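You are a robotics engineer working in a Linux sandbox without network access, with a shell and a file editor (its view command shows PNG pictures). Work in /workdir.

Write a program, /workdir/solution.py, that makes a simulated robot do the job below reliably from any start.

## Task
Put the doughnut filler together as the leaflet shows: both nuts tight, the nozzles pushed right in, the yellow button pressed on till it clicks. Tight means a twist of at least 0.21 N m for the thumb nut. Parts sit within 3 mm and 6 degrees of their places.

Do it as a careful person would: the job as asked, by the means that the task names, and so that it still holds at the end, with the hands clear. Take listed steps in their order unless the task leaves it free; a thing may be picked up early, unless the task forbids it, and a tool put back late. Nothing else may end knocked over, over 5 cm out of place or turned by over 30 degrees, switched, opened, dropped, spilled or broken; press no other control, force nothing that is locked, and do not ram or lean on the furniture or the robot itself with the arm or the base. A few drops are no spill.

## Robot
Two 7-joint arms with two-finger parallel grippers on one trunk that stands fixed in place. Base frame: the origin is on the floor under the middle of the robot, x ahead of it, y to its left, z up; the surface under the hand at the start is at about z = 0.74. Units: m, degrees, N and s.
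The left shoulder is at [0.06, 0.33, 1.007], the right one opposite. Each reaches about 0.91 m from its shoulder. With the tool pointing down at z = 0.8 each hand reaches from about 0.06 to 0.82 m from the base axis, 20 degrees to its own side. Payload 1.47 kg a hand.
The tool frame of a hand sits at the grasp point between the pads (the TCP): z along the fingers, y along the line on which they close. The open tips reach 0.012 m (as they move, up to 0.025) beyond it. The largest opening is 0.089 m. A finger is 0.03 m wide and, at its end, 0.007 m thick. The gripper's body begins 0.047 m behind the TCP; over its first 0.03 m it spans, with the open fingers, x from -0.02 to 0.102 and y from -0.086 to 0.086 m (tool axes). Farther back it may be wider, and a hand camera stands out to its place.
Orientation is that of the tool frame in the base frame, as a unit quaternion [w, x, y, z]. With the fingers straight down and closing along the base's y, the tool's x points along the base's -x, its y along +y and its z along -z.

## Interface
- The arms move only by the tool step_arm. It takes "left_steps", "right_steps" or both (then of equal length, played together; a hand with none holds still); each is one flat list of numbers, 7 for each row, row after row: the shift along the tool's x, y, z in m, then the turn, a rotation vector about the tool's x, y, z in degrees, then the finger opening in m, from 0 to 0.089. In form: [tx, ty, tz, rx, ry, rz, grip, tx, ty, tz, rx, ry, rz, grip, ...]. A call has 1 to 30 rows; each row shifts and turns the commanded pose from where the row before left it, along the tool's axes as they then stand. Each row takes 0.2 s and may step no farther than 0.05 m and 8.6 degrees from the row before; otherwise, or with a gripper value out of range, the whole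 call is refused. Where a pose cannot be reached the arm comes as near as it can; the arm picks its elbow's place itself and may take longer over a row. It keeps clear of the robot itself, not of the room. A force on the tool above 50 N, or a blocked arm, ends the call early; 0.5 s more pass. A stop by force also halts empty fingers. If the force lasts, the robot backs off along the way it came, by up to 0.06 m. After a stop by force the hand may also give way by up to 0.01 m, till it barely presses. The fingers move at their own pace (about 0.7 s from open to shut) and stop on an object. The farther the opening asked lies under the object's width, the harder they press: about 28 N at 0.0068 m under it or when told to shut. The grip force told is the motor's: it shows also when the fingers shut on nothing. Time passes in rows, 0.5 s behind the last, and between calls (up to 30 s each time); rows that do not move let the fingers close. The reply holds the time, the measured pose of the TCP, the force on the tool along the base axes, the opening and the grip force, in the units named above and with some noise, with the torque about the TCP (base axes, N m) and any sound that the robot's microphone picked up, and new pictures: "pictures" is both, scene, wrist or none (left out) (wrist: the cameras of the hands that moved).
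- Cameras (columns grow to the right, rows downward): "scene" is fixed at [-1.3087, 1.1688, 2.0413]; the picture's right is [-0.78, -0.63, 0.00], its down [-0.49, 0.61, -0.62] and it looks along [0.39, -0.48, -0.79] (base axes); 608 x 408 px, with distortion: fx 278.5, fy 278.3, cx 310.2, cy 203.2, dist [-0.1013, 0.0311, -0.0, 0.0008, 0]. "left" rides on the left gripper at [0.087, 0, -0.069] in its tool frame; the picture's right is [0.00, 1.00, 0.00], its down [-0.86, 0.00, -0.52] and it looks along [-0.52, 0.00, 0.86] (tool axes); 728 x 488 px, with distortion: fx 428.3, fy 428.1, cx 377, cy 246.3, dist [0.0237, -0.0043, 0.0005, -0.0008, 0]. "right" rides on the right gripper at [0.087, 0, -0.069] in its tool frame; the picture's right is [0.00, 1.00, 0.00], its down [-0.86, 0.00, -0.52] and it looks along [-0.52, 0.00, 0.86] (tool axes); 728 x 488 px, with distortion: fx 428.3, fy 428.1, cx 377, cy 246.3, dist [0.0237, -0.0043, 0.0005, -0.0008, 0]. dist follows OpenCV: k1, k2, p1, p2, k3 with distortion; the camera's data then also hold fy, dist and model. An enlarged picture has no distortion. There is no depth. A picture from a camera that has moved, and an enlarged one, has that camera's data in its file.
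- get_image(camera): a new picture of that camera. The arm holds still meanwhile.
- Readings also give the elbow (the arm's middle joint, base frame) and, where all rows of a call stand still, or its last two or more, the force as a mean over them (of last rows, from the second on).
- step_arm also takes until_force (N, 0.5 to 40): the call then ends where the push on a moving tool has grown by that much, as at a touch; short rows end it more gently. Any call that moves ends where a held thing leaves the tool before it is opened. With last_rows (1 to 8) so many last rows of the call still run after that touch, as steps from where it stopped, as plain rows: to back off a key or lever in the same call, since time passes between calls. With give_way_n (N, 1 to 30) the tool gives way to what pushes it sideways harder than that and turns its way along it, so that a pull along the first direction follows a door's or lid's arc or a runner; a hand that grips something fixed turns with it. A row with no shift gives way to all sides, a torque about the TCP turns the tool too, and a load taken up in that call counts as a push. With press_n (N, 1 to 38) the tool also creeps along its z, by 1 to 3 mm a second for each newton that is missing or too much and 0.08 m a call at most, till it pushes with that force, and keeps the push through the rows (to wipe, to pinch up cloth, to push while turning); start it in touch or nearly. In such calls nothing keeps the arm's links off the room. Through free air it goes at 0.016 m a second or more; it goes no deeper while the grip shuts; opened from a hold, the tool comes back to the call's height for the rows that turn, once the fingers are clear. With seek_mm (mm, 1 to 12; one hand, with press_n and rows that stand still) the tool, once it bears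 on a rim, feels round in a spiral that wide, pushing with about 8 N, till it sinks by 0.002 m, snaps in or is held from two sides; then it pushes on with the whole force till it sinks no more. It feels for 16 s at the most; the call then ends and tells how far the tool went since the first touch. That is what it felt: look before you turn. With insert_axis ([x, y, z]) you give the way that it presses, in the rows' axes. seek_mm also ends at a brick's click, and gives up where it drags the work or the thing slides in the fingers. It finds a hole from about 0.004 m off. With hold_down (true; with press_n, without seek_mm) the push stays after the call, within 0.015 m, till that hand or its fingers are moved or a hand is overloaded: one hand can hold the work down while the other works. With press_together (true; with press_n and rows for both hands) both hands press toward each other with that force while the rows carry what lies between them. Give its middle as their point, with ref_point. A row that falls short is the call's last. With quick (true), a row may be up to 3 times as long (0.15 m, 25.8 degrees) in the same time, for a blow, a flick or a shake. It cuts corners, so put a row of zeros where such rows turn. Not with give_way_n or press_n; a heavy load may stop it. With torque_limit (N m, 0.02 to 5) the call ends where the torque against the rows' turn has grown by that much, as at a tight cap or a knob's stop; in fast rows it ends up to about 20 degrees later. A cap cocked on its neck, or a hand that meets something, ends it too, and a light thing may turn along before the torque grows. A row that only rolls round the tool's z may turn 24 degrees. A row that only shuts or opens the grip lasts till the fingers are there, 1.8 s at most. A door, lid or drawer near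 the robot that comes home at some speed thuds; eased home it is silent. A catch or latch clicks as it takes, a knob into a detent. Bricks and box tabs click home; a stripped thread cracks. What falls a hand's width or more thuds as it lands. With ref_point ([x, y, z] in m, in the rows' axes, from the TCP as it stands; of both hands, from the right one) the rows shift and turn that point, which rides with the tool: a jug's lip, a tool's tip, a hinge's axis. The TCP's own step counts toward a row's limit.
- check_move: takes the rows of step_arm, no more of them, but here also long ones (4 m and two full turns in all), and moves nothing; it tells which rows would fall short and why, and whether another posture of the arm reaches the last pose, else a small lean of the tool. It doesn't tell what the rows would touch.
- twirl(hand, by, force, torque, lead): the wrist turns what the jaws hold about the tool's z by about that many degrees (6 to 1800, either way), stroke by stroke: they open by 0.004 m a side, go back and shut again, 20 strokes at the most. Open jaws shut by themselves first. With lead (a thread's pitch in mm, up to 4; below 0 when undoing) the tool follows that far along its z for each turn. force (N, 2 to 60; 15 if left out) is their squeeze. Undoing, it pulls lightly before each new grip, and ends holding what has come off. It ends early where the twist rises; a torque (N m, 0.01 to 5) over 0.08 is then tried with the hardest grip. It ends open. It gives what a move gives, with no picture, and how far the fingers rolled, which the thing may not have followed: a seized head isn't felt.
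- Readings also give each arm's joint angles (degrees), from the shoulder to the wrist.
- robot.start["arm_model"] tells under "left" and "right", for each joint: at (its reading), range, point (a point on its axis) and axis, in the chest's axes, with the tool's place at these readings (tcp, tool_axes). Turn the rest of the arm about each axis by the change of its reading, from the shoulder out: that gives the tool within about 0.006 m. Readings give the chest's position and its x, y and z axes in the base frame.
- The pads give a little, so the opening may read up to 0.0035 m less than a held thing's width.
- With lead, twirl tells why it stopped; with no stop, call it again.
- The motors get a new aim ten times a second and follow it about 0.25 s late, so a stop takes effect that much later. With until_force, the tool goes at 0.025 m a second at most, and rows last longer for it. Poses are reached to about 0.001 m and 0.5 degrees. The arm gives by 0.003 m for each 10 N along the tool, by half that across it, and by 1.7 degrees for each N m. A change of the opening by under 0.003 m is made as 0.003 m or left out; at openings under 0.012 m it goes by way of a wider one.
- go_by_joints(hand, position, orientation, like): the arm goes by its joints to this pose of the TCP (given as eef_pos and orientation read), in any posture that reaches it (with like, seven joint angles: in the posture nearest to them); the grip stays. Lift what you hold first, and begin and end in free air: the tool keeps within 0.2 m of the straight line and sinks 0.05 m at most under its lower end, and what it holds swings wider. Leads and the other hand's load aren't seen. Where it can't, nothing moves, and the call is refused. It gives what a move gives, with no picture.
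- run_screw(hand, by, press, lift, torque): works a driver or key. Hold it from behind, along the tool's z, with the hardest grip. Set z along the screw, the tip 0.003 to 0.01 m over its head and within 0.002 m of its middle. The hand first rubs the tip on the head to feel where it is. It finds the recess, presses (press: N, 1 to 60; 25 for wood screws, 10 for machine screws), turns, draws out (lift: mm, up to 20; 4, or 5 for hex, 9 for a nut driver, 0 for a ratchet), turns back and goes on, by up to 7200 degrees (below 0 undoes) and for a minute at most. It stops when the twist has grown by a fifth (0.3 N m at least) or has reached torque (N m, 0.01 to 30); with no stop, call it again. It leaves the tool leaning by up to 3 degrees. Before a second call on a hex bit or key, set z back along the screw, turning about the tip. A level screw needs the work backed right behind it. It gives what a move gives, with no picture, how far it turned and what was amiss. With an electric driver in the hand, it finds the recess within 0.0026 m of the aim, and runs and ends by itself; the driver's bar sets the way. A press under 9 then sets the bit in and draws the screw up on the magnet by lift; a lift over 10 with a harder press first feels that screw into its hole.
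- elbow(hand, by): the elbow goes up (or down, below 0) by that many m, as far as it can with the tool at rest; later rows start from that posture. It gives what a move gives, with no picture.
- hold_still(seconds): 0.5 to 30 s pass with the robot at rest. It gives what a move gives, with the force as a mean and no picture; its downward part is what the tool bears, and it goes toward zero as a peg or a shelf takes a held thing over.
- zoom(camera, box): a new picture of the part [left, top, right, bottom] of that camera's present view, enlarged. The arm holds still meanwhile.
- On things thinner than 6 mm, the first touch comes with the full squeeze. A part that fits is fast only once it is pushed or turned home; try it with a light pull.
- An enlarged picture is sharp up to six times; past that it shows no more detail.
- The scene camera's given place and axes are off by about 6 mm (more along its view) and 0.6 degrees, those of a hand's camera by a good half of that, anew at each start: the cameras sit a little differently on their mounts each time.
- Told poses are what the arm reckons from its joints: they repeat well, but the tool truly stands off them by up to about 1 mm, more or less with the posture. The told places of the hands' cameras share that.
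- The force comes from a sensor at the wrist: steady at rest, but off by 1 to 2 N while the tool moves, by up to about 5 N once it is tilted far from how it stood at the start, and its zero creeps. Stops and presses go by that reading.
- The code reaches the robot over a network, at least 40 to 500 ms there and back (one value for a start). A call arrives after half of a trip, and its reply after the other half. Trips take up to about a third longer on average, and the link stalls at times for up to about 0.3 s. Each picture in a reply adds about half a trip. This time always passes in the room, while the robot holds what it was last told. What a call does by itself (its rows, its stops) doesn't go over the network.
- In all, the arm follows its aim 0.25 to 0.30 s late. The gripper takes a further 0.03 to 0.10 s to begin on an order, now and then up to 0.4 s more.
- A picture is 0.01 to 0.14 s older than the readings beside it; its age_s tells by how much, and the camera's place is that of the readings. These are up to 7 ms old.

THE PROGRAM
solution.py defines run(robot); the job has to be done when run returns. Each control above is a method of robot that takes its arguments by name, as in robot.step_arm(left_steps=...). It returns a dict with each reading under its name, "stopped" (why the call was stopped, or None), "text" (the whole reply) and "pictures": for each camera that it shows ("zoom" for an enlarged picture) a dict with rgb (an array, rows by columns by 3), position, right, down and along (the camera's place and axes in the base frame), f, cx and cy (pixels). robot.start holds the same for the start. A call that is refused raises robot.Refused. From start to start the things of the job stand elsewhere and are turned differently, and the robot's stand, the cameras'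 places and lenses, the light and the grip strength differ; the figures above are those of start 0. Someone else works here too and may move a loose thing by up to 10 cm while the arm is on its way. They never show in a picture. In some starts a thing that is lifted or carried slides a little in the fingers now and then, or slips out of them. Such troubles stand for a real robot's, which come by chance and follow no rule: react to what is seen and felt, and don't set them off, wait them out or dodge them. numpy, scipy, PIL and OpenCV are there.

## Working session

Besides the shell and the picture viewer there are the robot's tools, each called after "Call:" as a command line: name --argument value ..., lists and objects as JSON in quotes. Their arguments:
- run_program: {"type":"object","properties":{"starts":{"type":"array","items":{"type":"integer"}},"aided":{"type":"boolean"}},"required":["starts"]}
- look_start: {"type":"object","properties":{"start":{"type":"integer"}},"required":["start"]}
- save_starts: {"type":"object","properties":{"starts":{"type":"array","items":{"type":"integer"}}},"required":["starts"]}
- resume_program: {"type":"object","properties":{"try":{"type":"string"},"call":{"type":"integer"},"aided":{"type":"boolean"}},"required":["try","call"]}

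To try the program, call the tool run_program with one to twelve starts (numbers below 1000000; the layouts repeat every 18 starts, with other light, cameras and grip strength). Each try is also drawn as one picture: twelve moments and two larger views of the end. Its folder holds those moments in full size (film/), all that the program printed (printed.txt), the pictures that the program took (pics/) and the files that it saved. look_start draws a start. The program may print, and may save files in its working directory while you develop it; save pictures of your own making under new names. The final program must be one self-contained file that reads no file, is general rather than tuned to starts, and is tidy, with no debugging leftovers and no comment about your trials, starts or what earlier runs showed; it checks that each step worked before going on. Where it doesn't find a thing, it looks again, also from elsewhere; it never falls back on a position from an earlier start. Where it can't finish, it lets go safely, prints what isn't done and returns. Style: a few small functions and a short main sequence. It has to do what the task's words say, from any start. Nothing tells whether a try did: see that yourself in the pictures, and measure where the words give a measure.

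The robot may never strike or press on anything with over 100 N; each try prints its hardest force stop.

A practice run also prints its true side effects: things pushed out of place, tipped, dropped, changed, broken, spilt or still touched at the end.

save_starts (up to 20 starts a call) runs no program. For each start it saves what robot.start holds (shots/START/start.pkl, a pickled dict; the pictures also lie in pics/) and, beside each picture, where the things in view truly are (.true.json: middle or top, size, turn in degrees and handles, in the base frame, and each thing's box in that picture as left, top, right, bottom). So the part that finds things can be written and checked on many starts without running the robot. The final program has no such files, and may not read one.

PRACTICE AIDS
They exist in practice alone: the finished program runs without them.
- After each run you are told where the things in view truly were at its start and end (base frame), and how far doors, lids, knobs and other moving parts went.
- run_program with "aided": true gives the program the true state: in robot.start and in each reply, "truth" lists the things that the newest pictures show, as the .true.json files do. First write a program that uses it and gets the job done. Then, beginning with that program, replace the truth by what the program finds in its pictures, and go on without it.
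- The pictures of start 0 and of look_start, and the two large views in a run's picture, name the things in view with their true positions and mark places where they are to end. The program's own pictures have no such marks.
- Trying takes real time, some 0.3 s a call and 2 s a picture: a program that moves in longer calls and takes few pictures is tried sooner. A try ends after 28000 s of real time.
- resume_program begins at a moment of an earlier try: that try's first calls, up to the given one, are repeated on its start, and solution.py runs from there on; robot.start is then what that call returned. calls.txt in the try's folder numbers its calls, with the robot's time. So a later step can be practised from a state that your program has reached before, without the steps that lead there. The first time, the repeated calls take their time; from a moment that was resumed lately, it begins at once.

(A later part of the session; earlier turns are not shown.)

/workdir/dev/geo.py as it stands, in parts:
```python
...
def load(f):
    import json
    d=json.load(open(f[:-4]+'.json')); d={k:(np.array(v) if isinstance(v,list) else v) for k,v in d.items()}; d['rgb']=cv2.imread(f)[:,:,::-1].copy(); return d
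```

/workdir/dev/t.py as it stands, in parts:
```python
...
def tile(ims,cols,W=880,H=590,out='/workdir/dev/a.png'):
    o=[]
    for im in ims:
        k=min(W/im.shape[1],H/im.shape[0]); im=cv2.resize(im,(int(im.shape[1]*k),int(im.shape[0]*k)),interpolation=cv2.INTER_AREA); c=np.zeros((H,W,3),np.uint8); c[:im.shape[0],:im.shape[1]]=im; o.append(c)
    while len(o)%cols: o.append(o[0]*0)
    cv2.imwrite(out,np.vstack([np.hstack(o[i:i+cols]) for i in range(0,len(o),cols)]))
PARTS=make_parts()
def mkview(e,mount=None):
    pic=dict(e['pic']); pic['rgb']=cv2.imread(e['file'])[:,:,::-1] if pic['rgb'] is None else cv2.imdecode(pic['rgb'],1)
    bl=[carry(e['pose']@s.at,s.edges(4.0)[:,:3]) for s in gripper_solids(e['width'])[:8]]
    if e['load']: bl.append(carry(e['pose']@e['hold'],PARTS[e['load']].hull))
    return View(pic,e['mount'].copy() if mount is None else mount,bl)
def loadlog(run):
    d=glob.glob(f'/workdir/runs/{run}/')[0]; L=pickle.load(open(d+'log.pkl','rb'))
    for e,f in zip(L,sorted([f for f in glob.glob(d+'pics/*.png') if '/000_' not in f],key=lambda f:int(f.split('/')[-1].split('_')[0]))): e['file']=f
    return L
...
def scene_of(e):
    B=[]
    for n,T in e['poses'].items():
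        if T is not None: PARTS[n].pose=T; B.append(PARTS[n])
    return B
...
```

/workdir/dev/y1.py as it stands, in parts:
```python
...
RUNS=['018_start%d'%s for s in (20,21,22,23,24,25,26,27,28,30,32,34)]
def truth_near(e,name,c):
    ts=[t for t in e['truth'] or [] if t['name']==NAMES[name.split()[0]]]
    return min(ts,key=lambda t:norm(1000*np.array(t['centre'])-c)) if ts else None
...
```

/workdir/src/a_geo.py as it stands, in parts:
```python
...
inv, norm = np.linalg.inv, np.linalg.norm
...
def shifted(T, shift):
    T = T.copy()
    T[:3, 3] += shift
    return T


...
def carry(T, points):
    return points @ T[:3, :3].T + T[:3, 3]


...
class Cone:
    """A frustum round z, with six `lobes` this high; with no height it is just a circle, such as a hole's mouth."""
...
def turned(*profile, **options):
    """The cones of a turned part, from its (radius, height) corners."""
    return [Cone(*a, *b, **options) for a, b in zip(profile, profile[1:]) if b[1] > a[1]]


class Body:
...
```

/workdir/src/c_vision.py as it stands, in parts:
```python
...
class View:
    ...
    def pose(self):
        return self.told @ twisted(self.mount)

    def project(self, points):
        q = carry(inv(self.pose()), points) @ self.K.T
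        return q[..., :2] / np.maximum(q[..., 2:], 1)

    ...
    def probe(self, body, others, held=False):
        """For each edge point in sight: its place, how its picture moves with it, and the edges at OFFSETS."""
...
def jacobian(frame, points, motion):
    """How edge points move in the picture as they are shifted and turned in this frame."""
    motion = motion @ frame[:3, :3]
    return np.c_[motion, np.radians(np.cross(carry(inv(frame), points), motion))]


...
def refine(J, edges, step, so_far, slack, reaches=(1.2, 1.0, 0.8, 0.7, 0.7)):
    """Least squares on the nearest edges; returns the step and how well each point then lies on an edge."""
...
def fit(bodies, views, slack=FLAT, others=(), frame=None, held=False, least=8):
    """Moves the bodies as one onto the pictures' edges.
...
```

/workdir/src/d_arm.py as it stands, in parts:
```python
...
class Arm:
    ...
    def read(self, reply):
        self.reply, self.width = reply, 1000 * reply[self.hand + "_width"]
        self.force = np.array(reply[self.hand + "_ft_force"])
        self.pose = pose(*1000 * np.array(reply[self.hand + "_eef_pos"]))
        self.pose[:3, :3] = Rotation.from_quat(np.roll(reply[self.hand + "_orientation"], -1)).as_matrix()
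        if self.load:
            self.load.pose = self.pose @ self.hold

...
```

View /workdir/runs/018_start25/film.png

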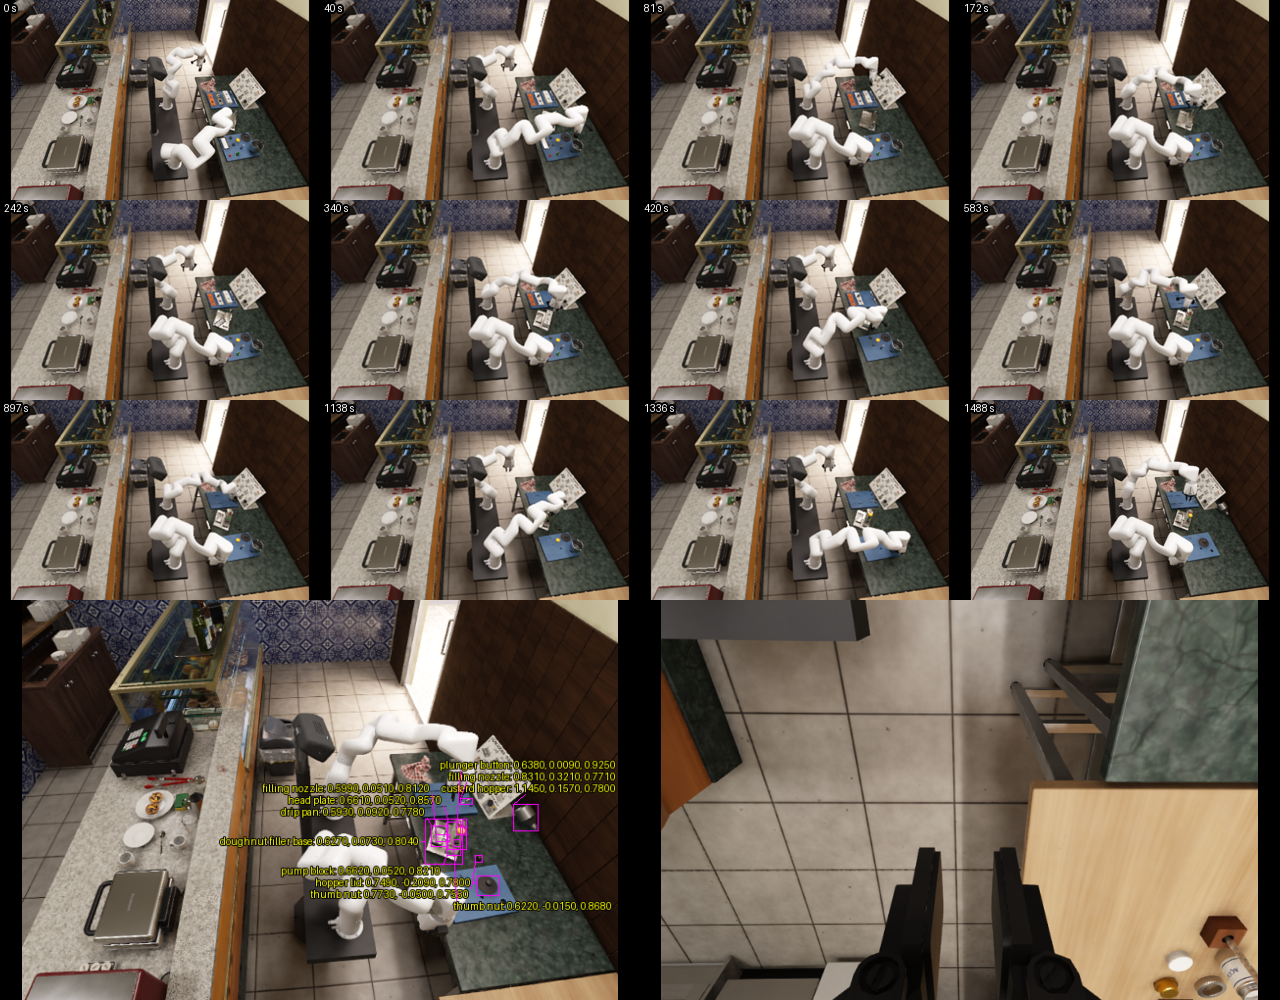

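```bash
cd /workdir && cat dev/fitdims.py | head -70; python3 - <<'E'
exec(open('/workdir/dev/y1.py').read().split("if __name__")[0])
for r in RUNS:
    for f in pickle.load(open(f'/workdir/runs/{r}/finds.pkl','rb')) if glob.glob(f'/workdir/runs/{r}/finds.pkl') else []:
        t=f['truth']
        if t: print(r[-2:],f['part'],f['views'],np.round(1000*np.array(t['centre'])),t['tilt'],'d%.0f'%norm((1000*np.array(t['centre'])-f['spot'])[:2]), t.get('size'))
E
```

```text
import sys; sys.path.insert(0,'dev')
from geo import *
from scipy.ndimage import map_coordinates
def seg(a,b,n=14):
    a,b=np.array(a,float),np.array(b,float); t=np.linspace(0.08,0.92,n)[:,None]
    return np.c_[a+(b-a)*t,np.tile((b-a)/np.linalg.norm(b-a),(n,1))]
def rect(cx,cy,l,w,z,n=14):
    c=[(cx-l/2,cy-w/2,z),(cx+l/2,cy-w/2,z),(cx+l/2,cy+w/2,z),(cx-l/2,cy+w/2,z)]
    return np.vstack([seg(c[i],c[(i+1)%4],n) for i in range(4)])
def circ(cx,cy,d,z,n=20):
    a=np.arange(n)*2*np.pi/n; return np.c_[cx+d/2*np.cos(a),cy+d/2*np.sin(a),0*a+z,-np.sin(a),np.cos(a),0*a]
def circy(cx,y,cz,d,n=20):
    a=np.arange(n)*2*np.pi/n; return np.c_[cx+d/2*np.cos(a),0*a+y,cz+d/2*np.sin(a),-np.sin(a),0*a,np.cos(a)]
def world(m,x,y,yaw):
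    R=Rz(yaw); return (m[:,:3]@R.T+[x,y,0])/1000,m[:,3:]@R.T
def edges(cam,P,T,reach):
    uv=cam.proj(P); t=cam.proj(P+T*1e-4)-uv; t/=np.linalg.norm(t,axis=1)[:,None]; n=np.c_[-t[:,1],t[:,0]]
    s=np.arange(-reach,reach+.01,0.25); img=cv2.GaussianBlur(cam.rgb.astype(np.float32),(0,0),0.7)
    g=0
    for o in (-1,0,1):
        Q=uv[:,None]+n[:,None]*s[None,:,None]+t[:,None]*o
        g=g+np.stack([map_coordinates(img[...,c],[Q[...,1],Q[...,0]],order=3,mode='nearest',prefilter=False) for c in range(3)],-1)/3
    d=np.linalg.norm(np.gradient(g,axis=1),axis=2)*4
    k=d.argmax(1); ok=(k>0)&(k<len(s)-1)&(d.max(1)>6)&(uv[:,0]>3)&(uv[:,0]<724)&(uv[:,1]>3)&(uv[:,1]<480)
    return uv+n*s[k][:,None],n,ok
def solve(model,D,views,hand,freecam=False,fixed=(),reaches=(6,4,3,2,2),shift=True):
    names=[k for k in D if k not in fixed]; x=np.r_[[D[k] for k in names],CORR[hand][:3]*1000,np.degrees(CORR[hand][3:]),np.zeros(3*len(views))]; n=len(names); xc=x[n:n+6].copy()
    def unpack(x):
        d=dict(D); d.update(zip(names,x)); cs=[]
        for i,k in enumerate(views):
            c=Cam(LOG[k]['pic'],np.r_[x[n:n+3]/1000,np.radians(x[n+3:n+6])]); c.p=c.p+x[n+6+3*i:n+9+3*i]/1000; cs.append(c)
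        return d,cs
    for reach in reaches:
        d,cs=unpack(x); P,T=model(d); E=[edges(c,P,T,reach*c.K[0,0]**.5/20) for c in cs]
        def res(x):
            d,cs=unpack(x); P,T=model(d)
            return np.concatenate([((c.proj(P)-q)*nn).sum(1)[ok]*20/c.K[0,0]**.5 for c,(q,nn,ok) in zip(cs,E)]+[(x[n:n+6]-xc)*(0.01 if freecam else 100),x[n+6:]*(0.5 if shift else 100),(x[:n]-[D[k] for k in names])*0.02])
        r=least_squares(res,x,loss='soft_l1',f_scale=0.3); x=r.x
    d,cs=unpack(x); print({k:round(float(v),2) for k,v in d.items()},'cam',np.round(x[n:n+6],2),'med',np.round(np.median(abs(r.fun)),2)); print('  shifts',np.round(x[n+6:],1))
    P,T=model(d); ims=[]
    for c in cs:
        im=cv2.resize(c.rgb[:,:,::-1],None,fx=3,fy=3,interpolation=cv2.INTER_CUBIC); uv=c.proj(P)*3+1
        for u in uv: cv2.circle(im,tuple(int(a) for a in np.round(u)),1,(0,0,255),-1)
        a=np.maximum(uv.min(0)-30,0).astype(int); b=(uv.max(0)+30).astype(int); im=im[a[1]:b[1],a[0]:b[0]]
        k=min(900/im.shape[1],600/im.shape[0]); im=cv2.resize(im,None,fx=k,fy=k,interpolation=cv2.INTER_AREA); cv=np.zeros((601,901,3),np.uint8); cv[:im.shape[0],:im.shape[1]]=im; ims.append(cv)
    if len(ims)%2: ims.append(ims[0]*0)
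    cv2.imwrite('dev/a.png',np.vstack([np.hstack(ims[i:i+2]) for i in range(0,min(len(ims),6),2)]))
    return d,x[n:n+6]
if __name__=='__main__':
    def base(d):
        m=[rect(0,0,d['L'],d['W'],d['h1']),rect(0,d['yc'],d['l'],d['w'],d['h2']),circ(d['sx'],d['yc'],d['sd'],d['h3']),circ(-d['sx'],d['yc'],d['sd'],d['h3'])]
        return world(np.vstack(m),d['x'],d['y'],d['yaw'])
    d,c=solve(base,dict(x=451,y=-6,yaw=-89,L=220,W=160,h1=759,yc=40,l=187,w=56,h2=787,sx=78,sd=6.5,h3=867),[0,1,2,3,4,5,6,7,8],'left',True)
    CORR['left']=np.r_[c[:3]/1000,np.radians(c[3:])]
    def blk(d):
        z=d['z']; m=[rect(0,0,d['L'],d['W'],z),circ(d['s1'],0,d['d1'],z),circ(d['s2'],0,d['d2'],z),circ(d['s3'],0,d['d3'],z),circ(d['s4'],0,d['d4'],z)]
        if 'pz' in d: m+=[circy(d['p1'],-d['W']/2,d['pz'],d['pd']),circy(d['p2'],-d['W']/2,d['pz'],d['pd'])]
        if 'cz' in d: m[2]=circ(d['s2'],0,d['d2'],d['cz']); m.append(circ(d['s2'],0,d['cd'],d['cz']))
        return world(np.vstack(m),d['x'],d['y'],d['yaw'])
    solve(blk,dict(x=560,y=329,yaw=-91,L=184,W=56,z=804,s1=-78,d1=10,s2=-34,d2=21,s3=40,d3=27,s4=78,d4=10),[9,10,17,19],'left')
    solve(blk,dict(x=560,y=329,yaw=-91,L=184,W=56,z=804,s1=-78,d1=10,s2=-34,d2=21,s3=40,d3=27,s4=78,d4=10,p1=-32,p2=32,pz=776,pd=10),[10,12,14],'left')
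    solve(blk,dict(x=372,y=332,yaw=-91,L=184,W=52,z=773,s1=-78,d1=10,s2=-34,d2=21,s3=40,d3=27,s4=78,d4=10),[11,13,14],'left')
    solve(blk,dict(x=464,y=331,yaw=-91,L=184,W=56,z=778,s1=-78,d1=10,s2=-34,d2=27,s3=40,d3=27,s4=78,d4=10,cz=794,cd=36),[9,11,12,14],'left')
20 block [21, 22, 23] [471. 265. 783.] 0 d2 [0.184, 0.056, 0.042]
20 gasket [42, 43, 44] [292. 261. 771.] 0 d1 [0.184, 0.052, 0.003]
20 plate [51, 52, 53] [383. 245. 782.] 0 d0 [0.184, 0.056, 0.024]
20 nut 2 [64, 65, 66] [ 382. -205.  777.] 0 d1 [0.029, 0.029, 0.03]
20 nozzle 1 [79, 80, 81] [407.  13. 812.] 12 d1 [0.017, 0.091, 0.017]
20 nozzle 1 [87, 88, 89] [407.  13. 812.] 12 d0 [0.017, 0.091, 0.017]
20 nozzle 2 [92, 93, 94] [485. 226. 771.] 11 d1 [0.017, 0.091, 0.017]
20 nozzle 2 [96, 97, 98] [536. 289. 771.] 12 d82 [0.017, 0.091, 0.017]
21 block [21, 22, 23] [596. -91. 809.] 0 d28 [0.184, 0.056, 0.042]
21 sleeve [37, 38, 39] [ 536. -471.  778.] 0 d2 [0.025, 0.025, 0.032]
21 gasket [46, 47, 48] [481.  75. 771.] 0 d1 [0.184, 0.052, 0.003]
21 nut 2 [63, 64, 65] [ 530. -364.  777.] 0 d2 [0.029, 0.029, 0.03]
21 nozzle 2 [86, 87, 88] [ 565. -113.  812.] 12 d1 [0.017, 0.091, 0.017]
21 nozzle 2 [94, 95, 96] [ 566. -113.  812.] 12 d1 [0.017, 0.091, 0.017]
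22 gasket [33, 34, 35] [581. 577. 767.] 3 d11 [0.184, 0.052, 0.003]
22 gasket [37, 38, 39] [582. 580. 767.] 2 d3 [0.184, 0.052, 0.003]
22 nozzle 1 [61, 62, 63] [794. 648. 779.] 169 d17 [0.017, 0.091, 0.017]
22 nozzle 2 [74, 75, 76] [720. 534. 749.] 76 d41 [0.017, 0.091, 0.017]
22 nozzle 2 [77, 78, 79] [720. 534. 749.] 76 d1 [0.017, 0.091, 0.017]
22 plunger [82, 83, 84] [638. 250. 810.] 0 d2 [0.015, 0.015, 0.097]
22 plunger [87, 88, 89] [638. 249. 810.] 0 d1 [0.015, 0.015, 0.097]
22 hopper [102, 103, 104] [709.  68. 835.] 0 d13 [0.096, 0.094, 0.146]
22 lid [115, 116, 117] [740. 194. 780.] 0 d1 [0.098, 0.098, 0.037]
23 base [15, 16, 17] [654.  83. 804.] 0 d18 [0.22, 0.16, 0.127]
23 base [19, 20, 21] [623.  88. 804.] 0 d2 [0.22, 0.16, 0.127]
23 sleeve [40, 41, 42] [ 644. -282.  775.] 90 d40 [0.025, 0.025, 0.032]
23 gasket [50, 51, 52] [617. 209. 786.] 4 d1 [0.184, 0.052, 0.003]
23 plate [59, 60, 61] [519. 184. 750.] 172 d151 [0.184, 0.056, 0.024]
23 plate [62, 63, 64] [519. 184. 750.] 172 d32 [0.184, 0.056, 0.024]
23 plate [65, 66, 67] [519. 184. 750.] 172 d0 [0.184, 0.056, 0.024]
23 nut 2 [75, 76, 77] [626. -87. 755.] 180 d57 [0.029, 0.029, 0.03]
23 nut 2 [78, 79, 80] [626. -87. 755.] 180 d1 [0.029, 0.029, 0.03]
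23 nozzle 1 [83, 84, 85] [561. 174. 771.] 58 d74 [0.017, 0.091, 0.017]
23 nozzle 1 [88, 89, 90] [758. 355. 771.] 15 d11 [0.017, 0.091, 0.017]
23 nozzle 2 [107, 108, 109] [603.  59. 812.] 34 d0 [0.017, 0.091, 0.017]
23 nozzle 2 [115, 116, 117] [603.  59. 812.] 34 d0 [0.017, 0.091, 0.017]
23 plunger [125, 126, 127] [937. -30. 748.] 90 d274 [0.015, 0.015, 0.097]
23 plunger [128, 129, 130] [937. -30. 748.] 90 d37 [0.015, 0.015, 0.097]
23 plunger [131, 132, 133] [937. -30. 748.] 90 d2 [0.015, 0.015, 0.097]
24 pan [16, 17, 18] [ 347. -235.  766.] 15 d22 [0.12, 0.056, 0.02]
24 pan [21, 22, 23] [ 347. -229.  765.] 14 d6 [0.12, 0.056, 0.02]
24 block [31, 32, 33] [420. -50. 809.] 0 d4 [0.184, 0.056, 0.042]
24 nut 1 [56, 57, 58] [ 444. -199.  755.] 0 d1 [0.029, 0.029, 0.03]
24 nut 1 [60, 61, 62] [ 444. -199.  755.] 0 d1 [0.029, 0.029, 0.03]
24 nozzle 2 [90, 91, 92] [357. -67. 812.] 12 d1 [0.017, 0.091, 0.017]
24 nozzle 2 [98, 99, 100] [357. -67. 812.] 12 d0 [0.017, 0.091, 0.017]
24 plunger [108, 109, 110] [ 392. -249.  747.] 90 d117 [0.015, 0.015, 0.097]
24 plunger [111, 112, 113] [ 392. -249.  747.] 90 d1 [0.015, 0.015, 0.097]
25 base [15, 16, 17] [656.  68. 804.] 0 d22 [0.22, 0.16, 0.127]
25 base [19, 20, 21] [627.  73. 804.] 0 d4 [0.22, 0.16, 0.127]
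25 pan [24, 25, 26] [572.  19. 798.] 21 d12 [0.12, 0.056, 0.02]
25 nut 1 [58, 59, 60] [773. -50. 755.] 180 d117 [0.029, 0.029, 0.03]
25 nut 1 [61, 62, 63] [773. -50. 755.] 180 d1 [0.029, 0.029, 0.03]
25 nozzle 1 [70, 71, 72] [827. 321. 771.] 41 d26 [0.017, 0.091, 0.017]
25 nozzle 1 [74, 75, 76] [829. 321. 771.] 41 d3 [0.017, 0.091, 0.017]
25 button [93, 94, 95] [ 681. -131.  776.] 0 d1 [0.038, 0.038, 0.028]
25 button [99, 100, 101] [641.  17. 925.] 0 d1 [0.038, 0.038, 0.028]
25 hopper [104, 105, 106] [ 800. -298.  817.] 0 d1 [0.096, 0.094, 0.146]
25 hopper [114, 115, 116] [797.  65. 781.] 65 d118 [0.096, 0.094, 0.146]
26 base [15, 16, 17] [603.  90. 804.] 0 d9 [0.22, 0.16, 0.127]
26 pan [19, 20, 21] [ 570. -212.  772.] 0 d45 [0.12, 0.056, 0.02]
26 pan [24, 25, 26] [ 572. -109.  772.] 0 d1 [0.12, 0.056, 0.02]
26 sleeve [45, 46, 47] [654. -45. 756.] 0 d6 [0.025, 0.025, 0.032]
26 gasket [55, 56, 57] [680. 198. 761.] 167 d76 [0.184, 0.052, 0.003]
26 gasket [58, 59, 60] [680. 198. 761.] 167 d1 [0.184, 0.052, 0.003]
26 plate [63, 64, 65] [714. 176. 762.] 164 d83 [0.184, 0.056, 0.024]
26 plate [66, 67, 68] [714. 176. 762.] 164 d0 [0.184, 0.056, 0.024]
26 nut 2 [76, 77, 78] [ 647. -166.  777.] 0 d1 [0.029, 0.029, 0.03]
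26 nozzle 1 [95, 96, 97] [572. 103. 812.] 34 d0 [0.017, 0.091, 0.017]
26 nozzle 1 [103, 104, 105] [572. 103. 812.] 34 d1 [0.017, 0.091, 0.017]
26 nozzle 2 [113, 114, 115] [786. 333. 771.] 129 d17 [0.017, 0.091, 0.017]
26 button [132, 133, 134] [661.  88. 925.] 0 d0 [0.038, 0.038, 0.028]
26 hopper [139, 140, 141] [ 787. -419.  781.] 65 d138 [0.096, 0.094, 0.146]
26 hopper [144, 145, 146] [ 692. -186.  835.] 0 d11 [0.096, 0.094, 0.146]
27 sleeve [32, 33, 34] [517. 164. 756.] 0 d2 [0.025, 0.025, 0.032]
27 sleeve [36, 37, 38] [517. 164. 756.] 0 d1 [0.025, 0.025, 0.032]
27 gasket [45, 46, 47] [451. 556. 771.] 0 d0 [0.184, 0.052, 0.003]
27 gasket [55, 56, 57] [552. 252. 850.] 4 d1 [0.184, 0.052, 0.003]
27 nut 2 [72, 73, 74] [509. 162. 755.] 180 d76 [0.029, 0.029, 0.03]
27 nut 2 [75, 76, 77] [509. 162. 755.] 180 d1 [0.029, 0.029, 0.03]
27 plunger [96, 97, 98] [603.  92. 747.] 90 d150 [0.015, 0.015, 0.097]
27 plunger [99, 100, 101] [603.  92. 747.] 90 d43 [0.015, 0.015, 0.097]
27 plunger [102, 103, 104] [603.  92. 747.] 90 d5 [0.015, 0.015, 0.097]
28 block [24, 25, 26] [683.  18. 861.] 27 d15 [0.184, 0.056, 0.042]
28 block [33, 34, 35] [680.  15. 861.] 27 d10 [0.184, 0.056, 0.042]
30 pan [15, 16, 17] [ 486. -218.  772.] 0 d25 [0.12, 0.056, 0.02]
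30 pan [20, 21, 22] [501. -97. 765.] 17 d15 [0.12, 0.056, 0.02]
30 block [30, 31, 32] [587.  83. 863.] 29 d28 [0.184, 0.056, 0.042]
30 valve [39, 40, 41] [ 464. -258.  771.] 102 d47 [0.02, 0.02, 0.027]
30 valve [42, 43, 44] [ 464. -258.  771.] 102 d1 [0.02, 0.02, 0.027]
30 valve [47, 48, 49] [669. 371. 775.] 0 d1 [0.02, 0.02, 0.027]
30 sleeve [57, 58, 59] [682. -29. 756.] 180 d120 [0.025, 0.025, 0.032]
30 sleeve [62, 63, 64] [ 472. -197.  774.] 90 d1 [0.025, 0.025, 0.032]
30 nut 2 [86, 87, 88] [499. -44. 754.] 88 d85 [0.029, 0.029, 0.03]
30 nut 2 [89, 90, 91] [499. -44. 754.] 88 d1 [0.029, 0.029, 0.03]
30 nozzle 2 [99, 100, 101] [595. 186. 749.] 32 d39 [0.017, 0.091, 0.017]
30 nozzle 2 [102, 103, 104] [595. 186. 749.] 32 d1 [0.017, 0.091, 0.017]
30 button [111, 112, 113] [ 674. -248.  779.] 65 d199 [0.038, 0.038, 0.028]
30 button [114, 115, 116] [ 674. -248.  779.] 65 d28 [0.038, 0.038, 0.028]
30 button [120, 121, 122] [566.  23. 925.] 0 d1 [0.038, 0.038, 0.028]
30 base [138, 139, 140] [547.  76. 804.] 0 d1 [0.22, 0.16, 0.127]
30 lid [141, 142, 143] [ 597.   90. 1007.] 0 d1 [0.098, 0.098, 0.037]
32 valve [25, 26, 27] [502.  -1. 785.] 0 d33 [0.02, 0.02, 0.027]
32 sleeve [34, 35, 36] [ 503. -294.  778.] 0 d4 [0.025, 0.025, 0.032]
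32 gasket [43, 44, 45] [509. 190. 776.] 18 d9 [0.184, 0.052, 0.003]
32 nut 2 [80, 81, 82] [ 468. -122.  755.] 180 d81 [0.029, 0.029, 0.03]
32 nut 2 [83, 84, 85] [ 468. -122.  755.] 180 d1 [0.029, 0.029, 0.03]
32 nozzle 2 [96, 97, 98] [428. -84. 749.] 125 d169 [0.017, 0.091, 0.017]
32 nozzle 2 [99, 100, 101] [428. -84. 749.] 125 d55 [0.017, 0.091, 0.017]
32 nozzle 2 [110, 111, 112] [566.  -2. 812.] 124 d0 [0.017, 0.091, 0.017]
32 button [125, 126, 127] [599.  42. 925.] 0 d2 [0.038, 0.038, 0.028]
32 hopper [132, 133, 134] [ 657. -461.  781.] 65 d135 [0.096, 0.094, 0.146]
32 hopper [143, 144, 145] [ 603. -481.  781.] 65 d51 [0.096, 0.094, 0.146]
34 valve [26, 27, 28] [452. 184. 748.] 102 d86 [0.02, 0.02, 0.027]
34 valve [29, 30, 31] [452. 184. 748.] 102 d1 [0.02, 0.02, 0.027]
34 gasket [39, 40, 41] [477. 472. 760.] 36 d34 [0.184, 0.052, 0.003]
34 gasket [42, 43, 44] [477. 472. 760.] 36 d1 [0.184, 0.052, 0.003]
34 plate [47, 48, 49] [467. 492. 755.] 176 d62 [0.184, 0.056, 0.024]
34 plate [50, 51, 52] [467. 492. 755.] 176 d1 [0.184, 0.056, 0.024]
34 nut 2 [59, 60, 61] [501. 267. 783.] 0 d1 [0.029, 0.029, 0.03]
34 nozzle 1 [74, 75, 76] [512. 348. 813.] 14 d1 [0.017, 0.091, 0.017]
34 nozzle 2 [90, 91, 92] [562. 390. 812.] 34 d1 [0.017, 0.091, 0.017]
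34 nozzle 2 [98, 99, 100] [562. 390. 812.] 34 d0 [0.017, 0.091, 0.017]
34 plunger [108, 109, 110] [502.  71. 810.] 0 d1 [0.015, 0.015, 0.097]
34 button [118, 119, 120] [538. 339. 791.] 85 d51 [0.038, 0.038, 0.028]
34 button [121, 122, 123] [538. 339. 791.] 85 d1 [0.038, 0.038, 0.028]
34 hopper [124, 125, 126] [596. -13. 817.] 0 d0 [0.096, 0.094, 0.146]
34 hopper [127, 128, 129] [596. -13. 817.] 0 d0 [0.096, 0.094, 0.146]
```

```bash
cd /workdir && cat > dev/z1.py <<'E'
exec(open('/workdir/dev/y1.py').read().split("if __name__")[0])
def crop(e,c,half=30,sc=6):
    v=mkview(e); u=v.project(np.array([c]))[0]; r=half*v.K[0,0]/norm(v.pose()[:3,3]-c)
    M=np.array([[-r/200,0,u[0]+r],[0,-r/200,u[1]+r]])
    return cv2.warpAffine(v.rgb[:,:,::-1],M,(400,400),flags=cv2.INTER_CUBIC|cv2.WARP_INVERSE_MAP)
if __name__=='__main__':
  ims=[]
  for r,idx,n,h in ((30,[114,115,116],'button',32),(34,[118,119,120],'button',32),(25,[99,100,101],'button',32),(30,[141,142,143],'lid',60)):
    L=loadlog('018_start%d'%r)
    for i in idx:
        t=truth_near(L[i],n,np.zeros(3)); ims.append(crop(L[i],1000*np.array(t['centre']),h))
  tile(ims,4,400,400)
E
python3 dev/z1.py
```

```text
(no output)
```

View /workdir/dev/a.png

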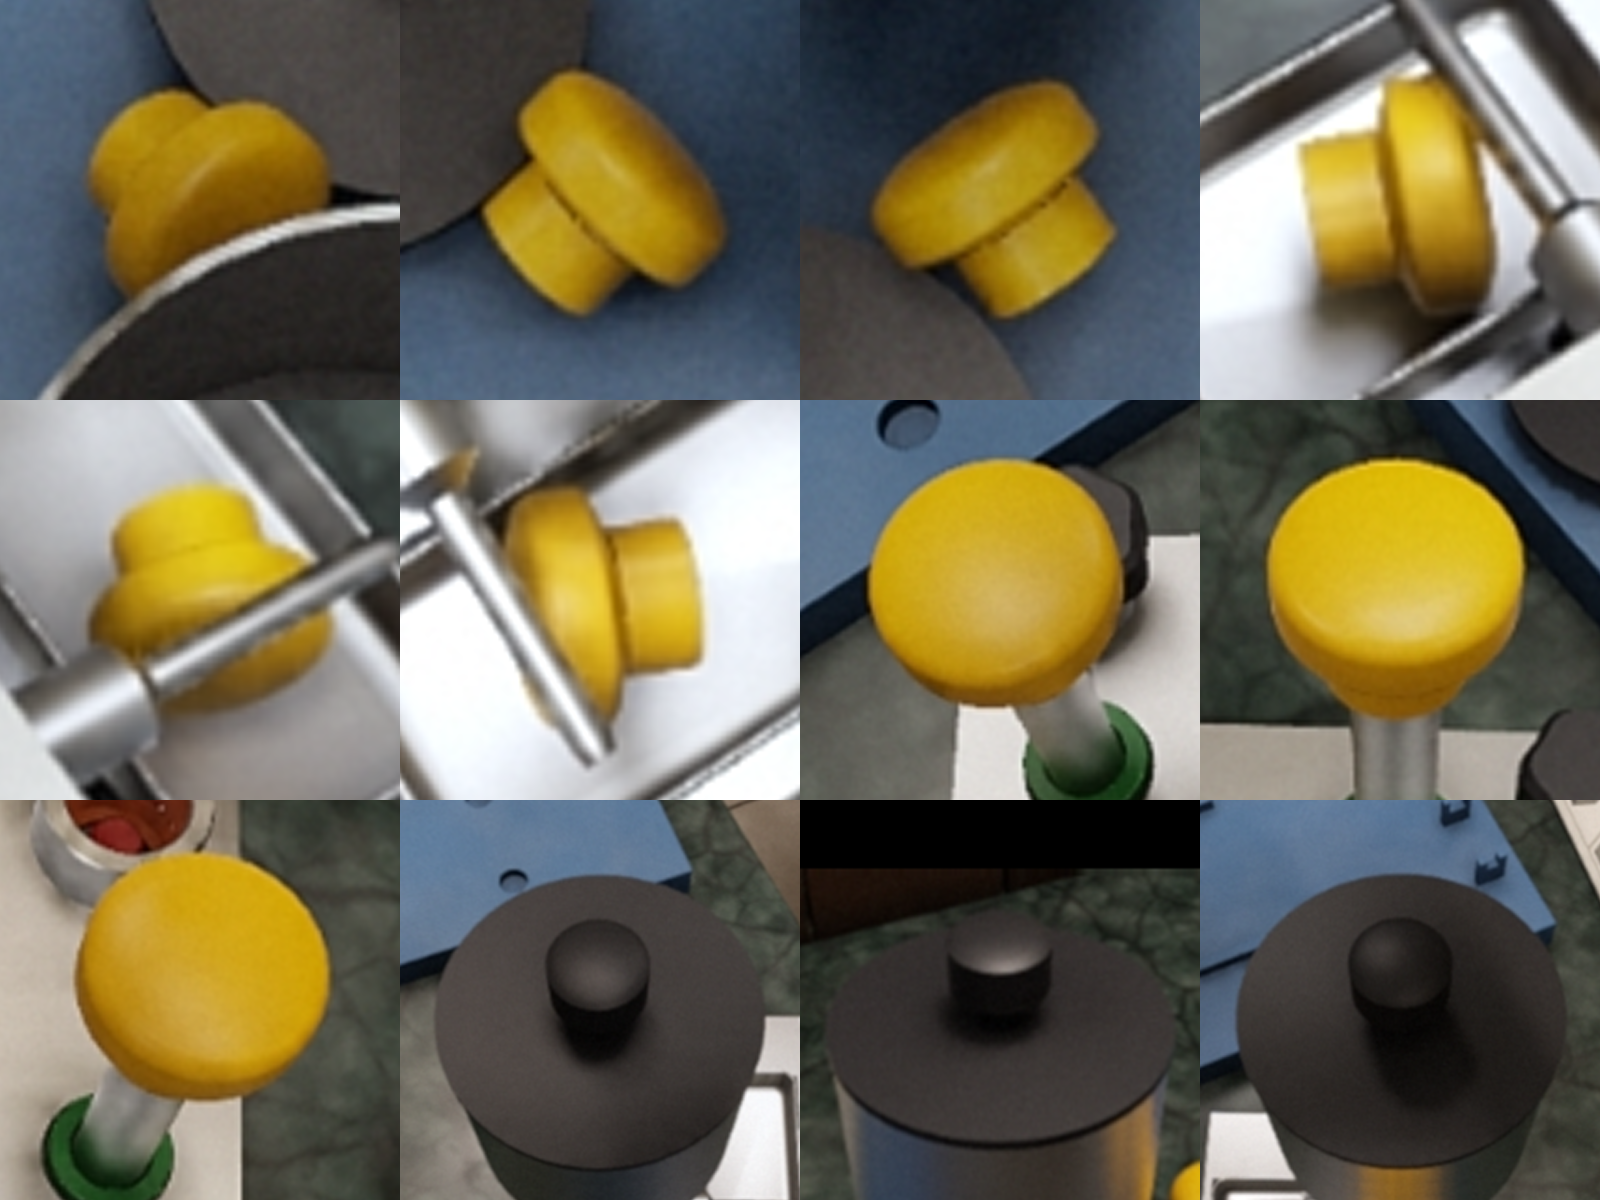

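```bash
cd /workdir && cat > dev/z2.py <<'E'
# profile fit: python3 dev/z2.py name
exec(open('/workdir/dev/y1.py').read().split("if __name__")[0])
MODELS={
 'button':(dict(r0=12,z1=14,r1=18.6,z2=16,z3=25.5),lambda d:turned((d['r0'],0),(d['r0'],d['z1']),(d['r1'],d['z2']),(d['r1'],d['z3']))),
 'lid':(dict(R=49,a=6,b=9,r=14,c=23,e=34),lambda d:turned((d['R'],d['a']),(d['R'],d['b']),(7,d['b']),(7,d['c']),(d['r'],d['c']),(d['r'],d['e']))),
 'nut':(dict(r=8.5,a=17.5,R=14.4,b=27.5,t=12.4,h=30,l=0.63),lambda d:turned((d['r'],0),(d['r'],d['a']))+turned((d['R'],d['a']),(d['R'],d['b']),(d['t'],d['h']),lobes=d['l'])),
 'sleeve':(dict(R=12.6,h=31.6,r=8.2),lambda d:turned((d['R'],0),(d['R'],d['h']))+[Cone(d['r'],d['h']),Cone(d['r'],0)]),
 'valve':(dict(a=8,b=2.3,R=9.7,c=8,r=5.9,e=10.1,h=26),lambda d:turned((d['a'],0),(d['R'],d['b']),(d['R'],d['c']),(d['r'],d['e']),(d['r'],d['h']))),
 'plunger':(dict(R=7.6,a=85,r=4.9,h=96.5),lambda d:turned((d['R'],0),(d['R'],d['a']),(d['r'],d['a']),(d['r'],d['h']))),
 'hopper':(dict(r=13,a=18,q=18,b=32,c=76,R=47.7,h=146,i=46),lambda d:turned((10.5,0),(d['r'],8),(d['r'],d['a']),(d['q'],d['a']),(d['q'],d['b']),(d['R'],d['c']),(d['R'],d['h']))+[Cone(d['i'],d['h'])]),
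 'nozzle':(dict(r=5,a=20,R=8.5,b=42,t=3.5,c=46,h=91),lambda d:turned((3,0),(d['r'],6),(d['r'],d['a']),(d['R'],d['a']),(d['R'],d['b']),(d['t'],d['c']),(d['t'],d['h']))),
}
name=sys.argv[1]; D,make=MODELS[name]; cases=[]
for r in RUNS:
    L=loadlog(r)
    for f in pickle.load(open(f'/workdir/runs/{r}/finds.pkl','rb')):
        if f['part'].split()[0]==name and f['pose'] is not None:
            e=L[f['views'][0]]; c=1000*np.array(f['truth']['centre']); T=f['pose']
            key=(r,tuple((c/6).round()))
            if key in [k[0] for k in cases]: continue
            others=[copy.copy(b) for b in scene_of(e) if b.name!=f['part']]
            cases.append((key,[mkview(L[i]) for i in f['views']],T,c,others,f['truth']['tilt'],1000*max(f['truth']['size']) if name not in('button','lid') else 1000*f['truth']['size'][2]))
cases=cases[:9]; print(len(cases),[k[5] for k in cases])
def score(d,update=False):
    b=Body(make(d),spacing=PARTS[name+' 1' if name in('nut','nozzle') else name].spacing); qs=[]
    for i,(key,V,T,c,others,tilt,h) in enumerate(cases):
        b.pose=shifted(T,c-carry(T,np.array([0,0,h/2]))); frame=pose(*c)
        lie=2<tilt<178 or name=='nozzle'
        slack=np.array([1,1,0.3,3*lie,3*lie,20 if name=='nut' else 3*lie])+1e-3
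        if update: fit([b],V,slack,others,frame); cases[i]=(key,V,b.pose,c,others,tilt,h)
        P,m,E=map(np.concatenate,zip(*[v.probe(b,[b]+others) for v in V]))
        if len(P)<10: continue
        J=jacobian(frame,P,m); s,w=refine(J,E,np.zeros(6),np.zeros(6),slack,(1.5,1.2,1.0,0.8,0.7,0.7)); qs.append(w.mean())
    return np.mean(qs),qs
best,qs=score(D,True); print('start %.3f'%best,np.array(qs))
for it in range(2):
    for k in D:
        for step in (1,-1):
            while True:
                d=dict(D); d[k]+=step*(0.5 if it==0 else 0.2)*(0.3 if k=='l' else 1); s,_=score(d)
                if s>best+3e-4: best,D=s,d
                else: break
    best,qs=score(D,True); print(name,'%.3f'%best,{k:round(v,2) for k,v in D.items()},np.array(qs),flush=True)
E
(for n in button lid nut sleeve; do timeout 280 python3 dev/z2.py $n; done > /tmp/o1 2>&1 &  for n in valve plunger hopper nozzle; do timeout 280 python3 dev/z2.py $n; done > /tmp/o2 2>&1; wait); cat /tmp/o1 /tmp/o2
```

```text
7 [0, 0, 0, 65, 0, 0, 85]
start 0.628 [0.78 0.63 0.59 0.61 0.65 0.64 0.49]
button 0.653 {'r0': 11.5, 'z1': 14.5, 'r1': 18.6, 'z2': 16.5, 'z3': 25.0} [0.81 0.66 0.62 0.59 0.76 0.66 0.47]
button 0.659 {'r0': 11.3, 'z1': 14.5, 'r1': 18.6, 'z2': 16.1, 'z3': 24.6} [0.8  0.68 0.62 0.58 0.75 0.65 0.52]
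2 [0, 0]
start 0.587 [0.65 0.52]
lid 0.587 {'R': 49, 'a': 6, 'b': 9, 'r': 14, 'c': 23, 'e': 34} [0.65 0.52]
lid 0.587 {'R': 49, 'a': 6, 'b': 9, 'r': 14, 'c': 23, 'e': 34} [0.65 0.52]
9 [0, 0, 180, 0, 180, 0, 180, 88, 180]
start 0.679 [0.68 0.9  0.63 0.71 0.7  0.67 0.73 0.46 0.63]
nut 0.693 {'r': 8.5, 'a': 17.5, 'R': 14.4, 'b': 27.5, 't': 12.4, 'h': 30, 'l': 0.48} [0.69 0.89 0.69 0.72 0.7  0.7  0.74 0.48 0.63]
nut 0.710 {'r': 8.1, 'a': 17.5, 'R': 14.4, 'b': 27.5, 't': 12.2, 'h': 29.6, 'l': 0.54} [0.73 0.89 0.7  0.75 0.73 0.73 0.77 0.45 0.64]
7 [0, 90, 0, 0, 180, 90, 0]
start 0.743 [0.74 0.64 0.78 0.74 0.83 0.69 0.78]
sleeve 0.743 {'R': 12.6, 'h': 31.6, 'r': 8.2} [0.74 0.64 0.78 0.74 0.83 0.69 0.78]
sleeve 0.762 {'R': 12.4, 'h': 31.6, 'r': 8.2} [0.77 0.64 0.8  0.78 0.84 0.69 0.81]
4 [102, 0, 0, 102]
start 0.639 [0.57 0.72 0.68 0.58]
valve 0.639 {'a': 8, 'b': 2.3, 'R': 9.7, 'c': 8, 'r': 5.9, 'e': 10.1, 'h': 26} [0.57 0.72 0.68 0.58]
valve 0.638 {'a': 8, 'b': 2.3, 'R': 9.7, 'c': 8, 'r': 5.9, 'e': 10.1, 'h': 26} [0.57 0.72 0.68 0.58]
5 [0, 90, 90, 90, 0]
start 0.482 [0.5  0.44 0.47 0.35 0.66]
plunger 0.482 {'R': 7.6, 'a': 85, 'r': 4.9, 'h': 96.5} [0.5  0.44 0.47 0.34 0.66]
plunger 0.481 {'R': 7.6, 'a': 85, 'r': 4.9, 'h': 96.5} [0.5  0.44 0.47 0.34 0.66]
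8 [0, 0, 65, 65, 0, 65, 65, 0]
start 0.495 [0.5  0.64 0.43 0.5  0.56 0.45 0.38 0.51]
hopper 0.495 {'r': 13, 'a': 18, 'q': 18, 'b': 32, 'c': 76, 'R': 47.7, 'h': 146, 'i': 46} [0.5  0.64 0.43 0.5  0.56 0.45 0.38 0.51]
hopper 0.494 {'r': 13, 'a': 18, 'q': 18, 'b': 32, 'c': 76, 'R': 47.7, 'h': 146, 'i': 46} [0.5  0.64 0.43 0.49 0.56 0.44 0.38 0.51]
9 [12, 11, 12, 12, 169, 76, 58, 15, 34]
start 0.484 [0.7  0.44 0.38 0.61 0.36 0.36 0.59 0.34 0.58]
nozzle 0.481 {'r': 5, 'a': 20, 'R': 8.5, 'b': 42, 't': 3.5, 'c': 46, 'h': 91} [0.7  0.44 0.35 0.62 0.36 0.36 0.58 0.34 0.59]
nozzle 0.481 {'r': 5, 'a': 20, 'R': 8.5, 'b': 42, 't': 3.5, 'c': 46, 'h': 91} [0.7  0.44 0.35 0.61 0.36 0.36 0.58 0.34 0.59]
```

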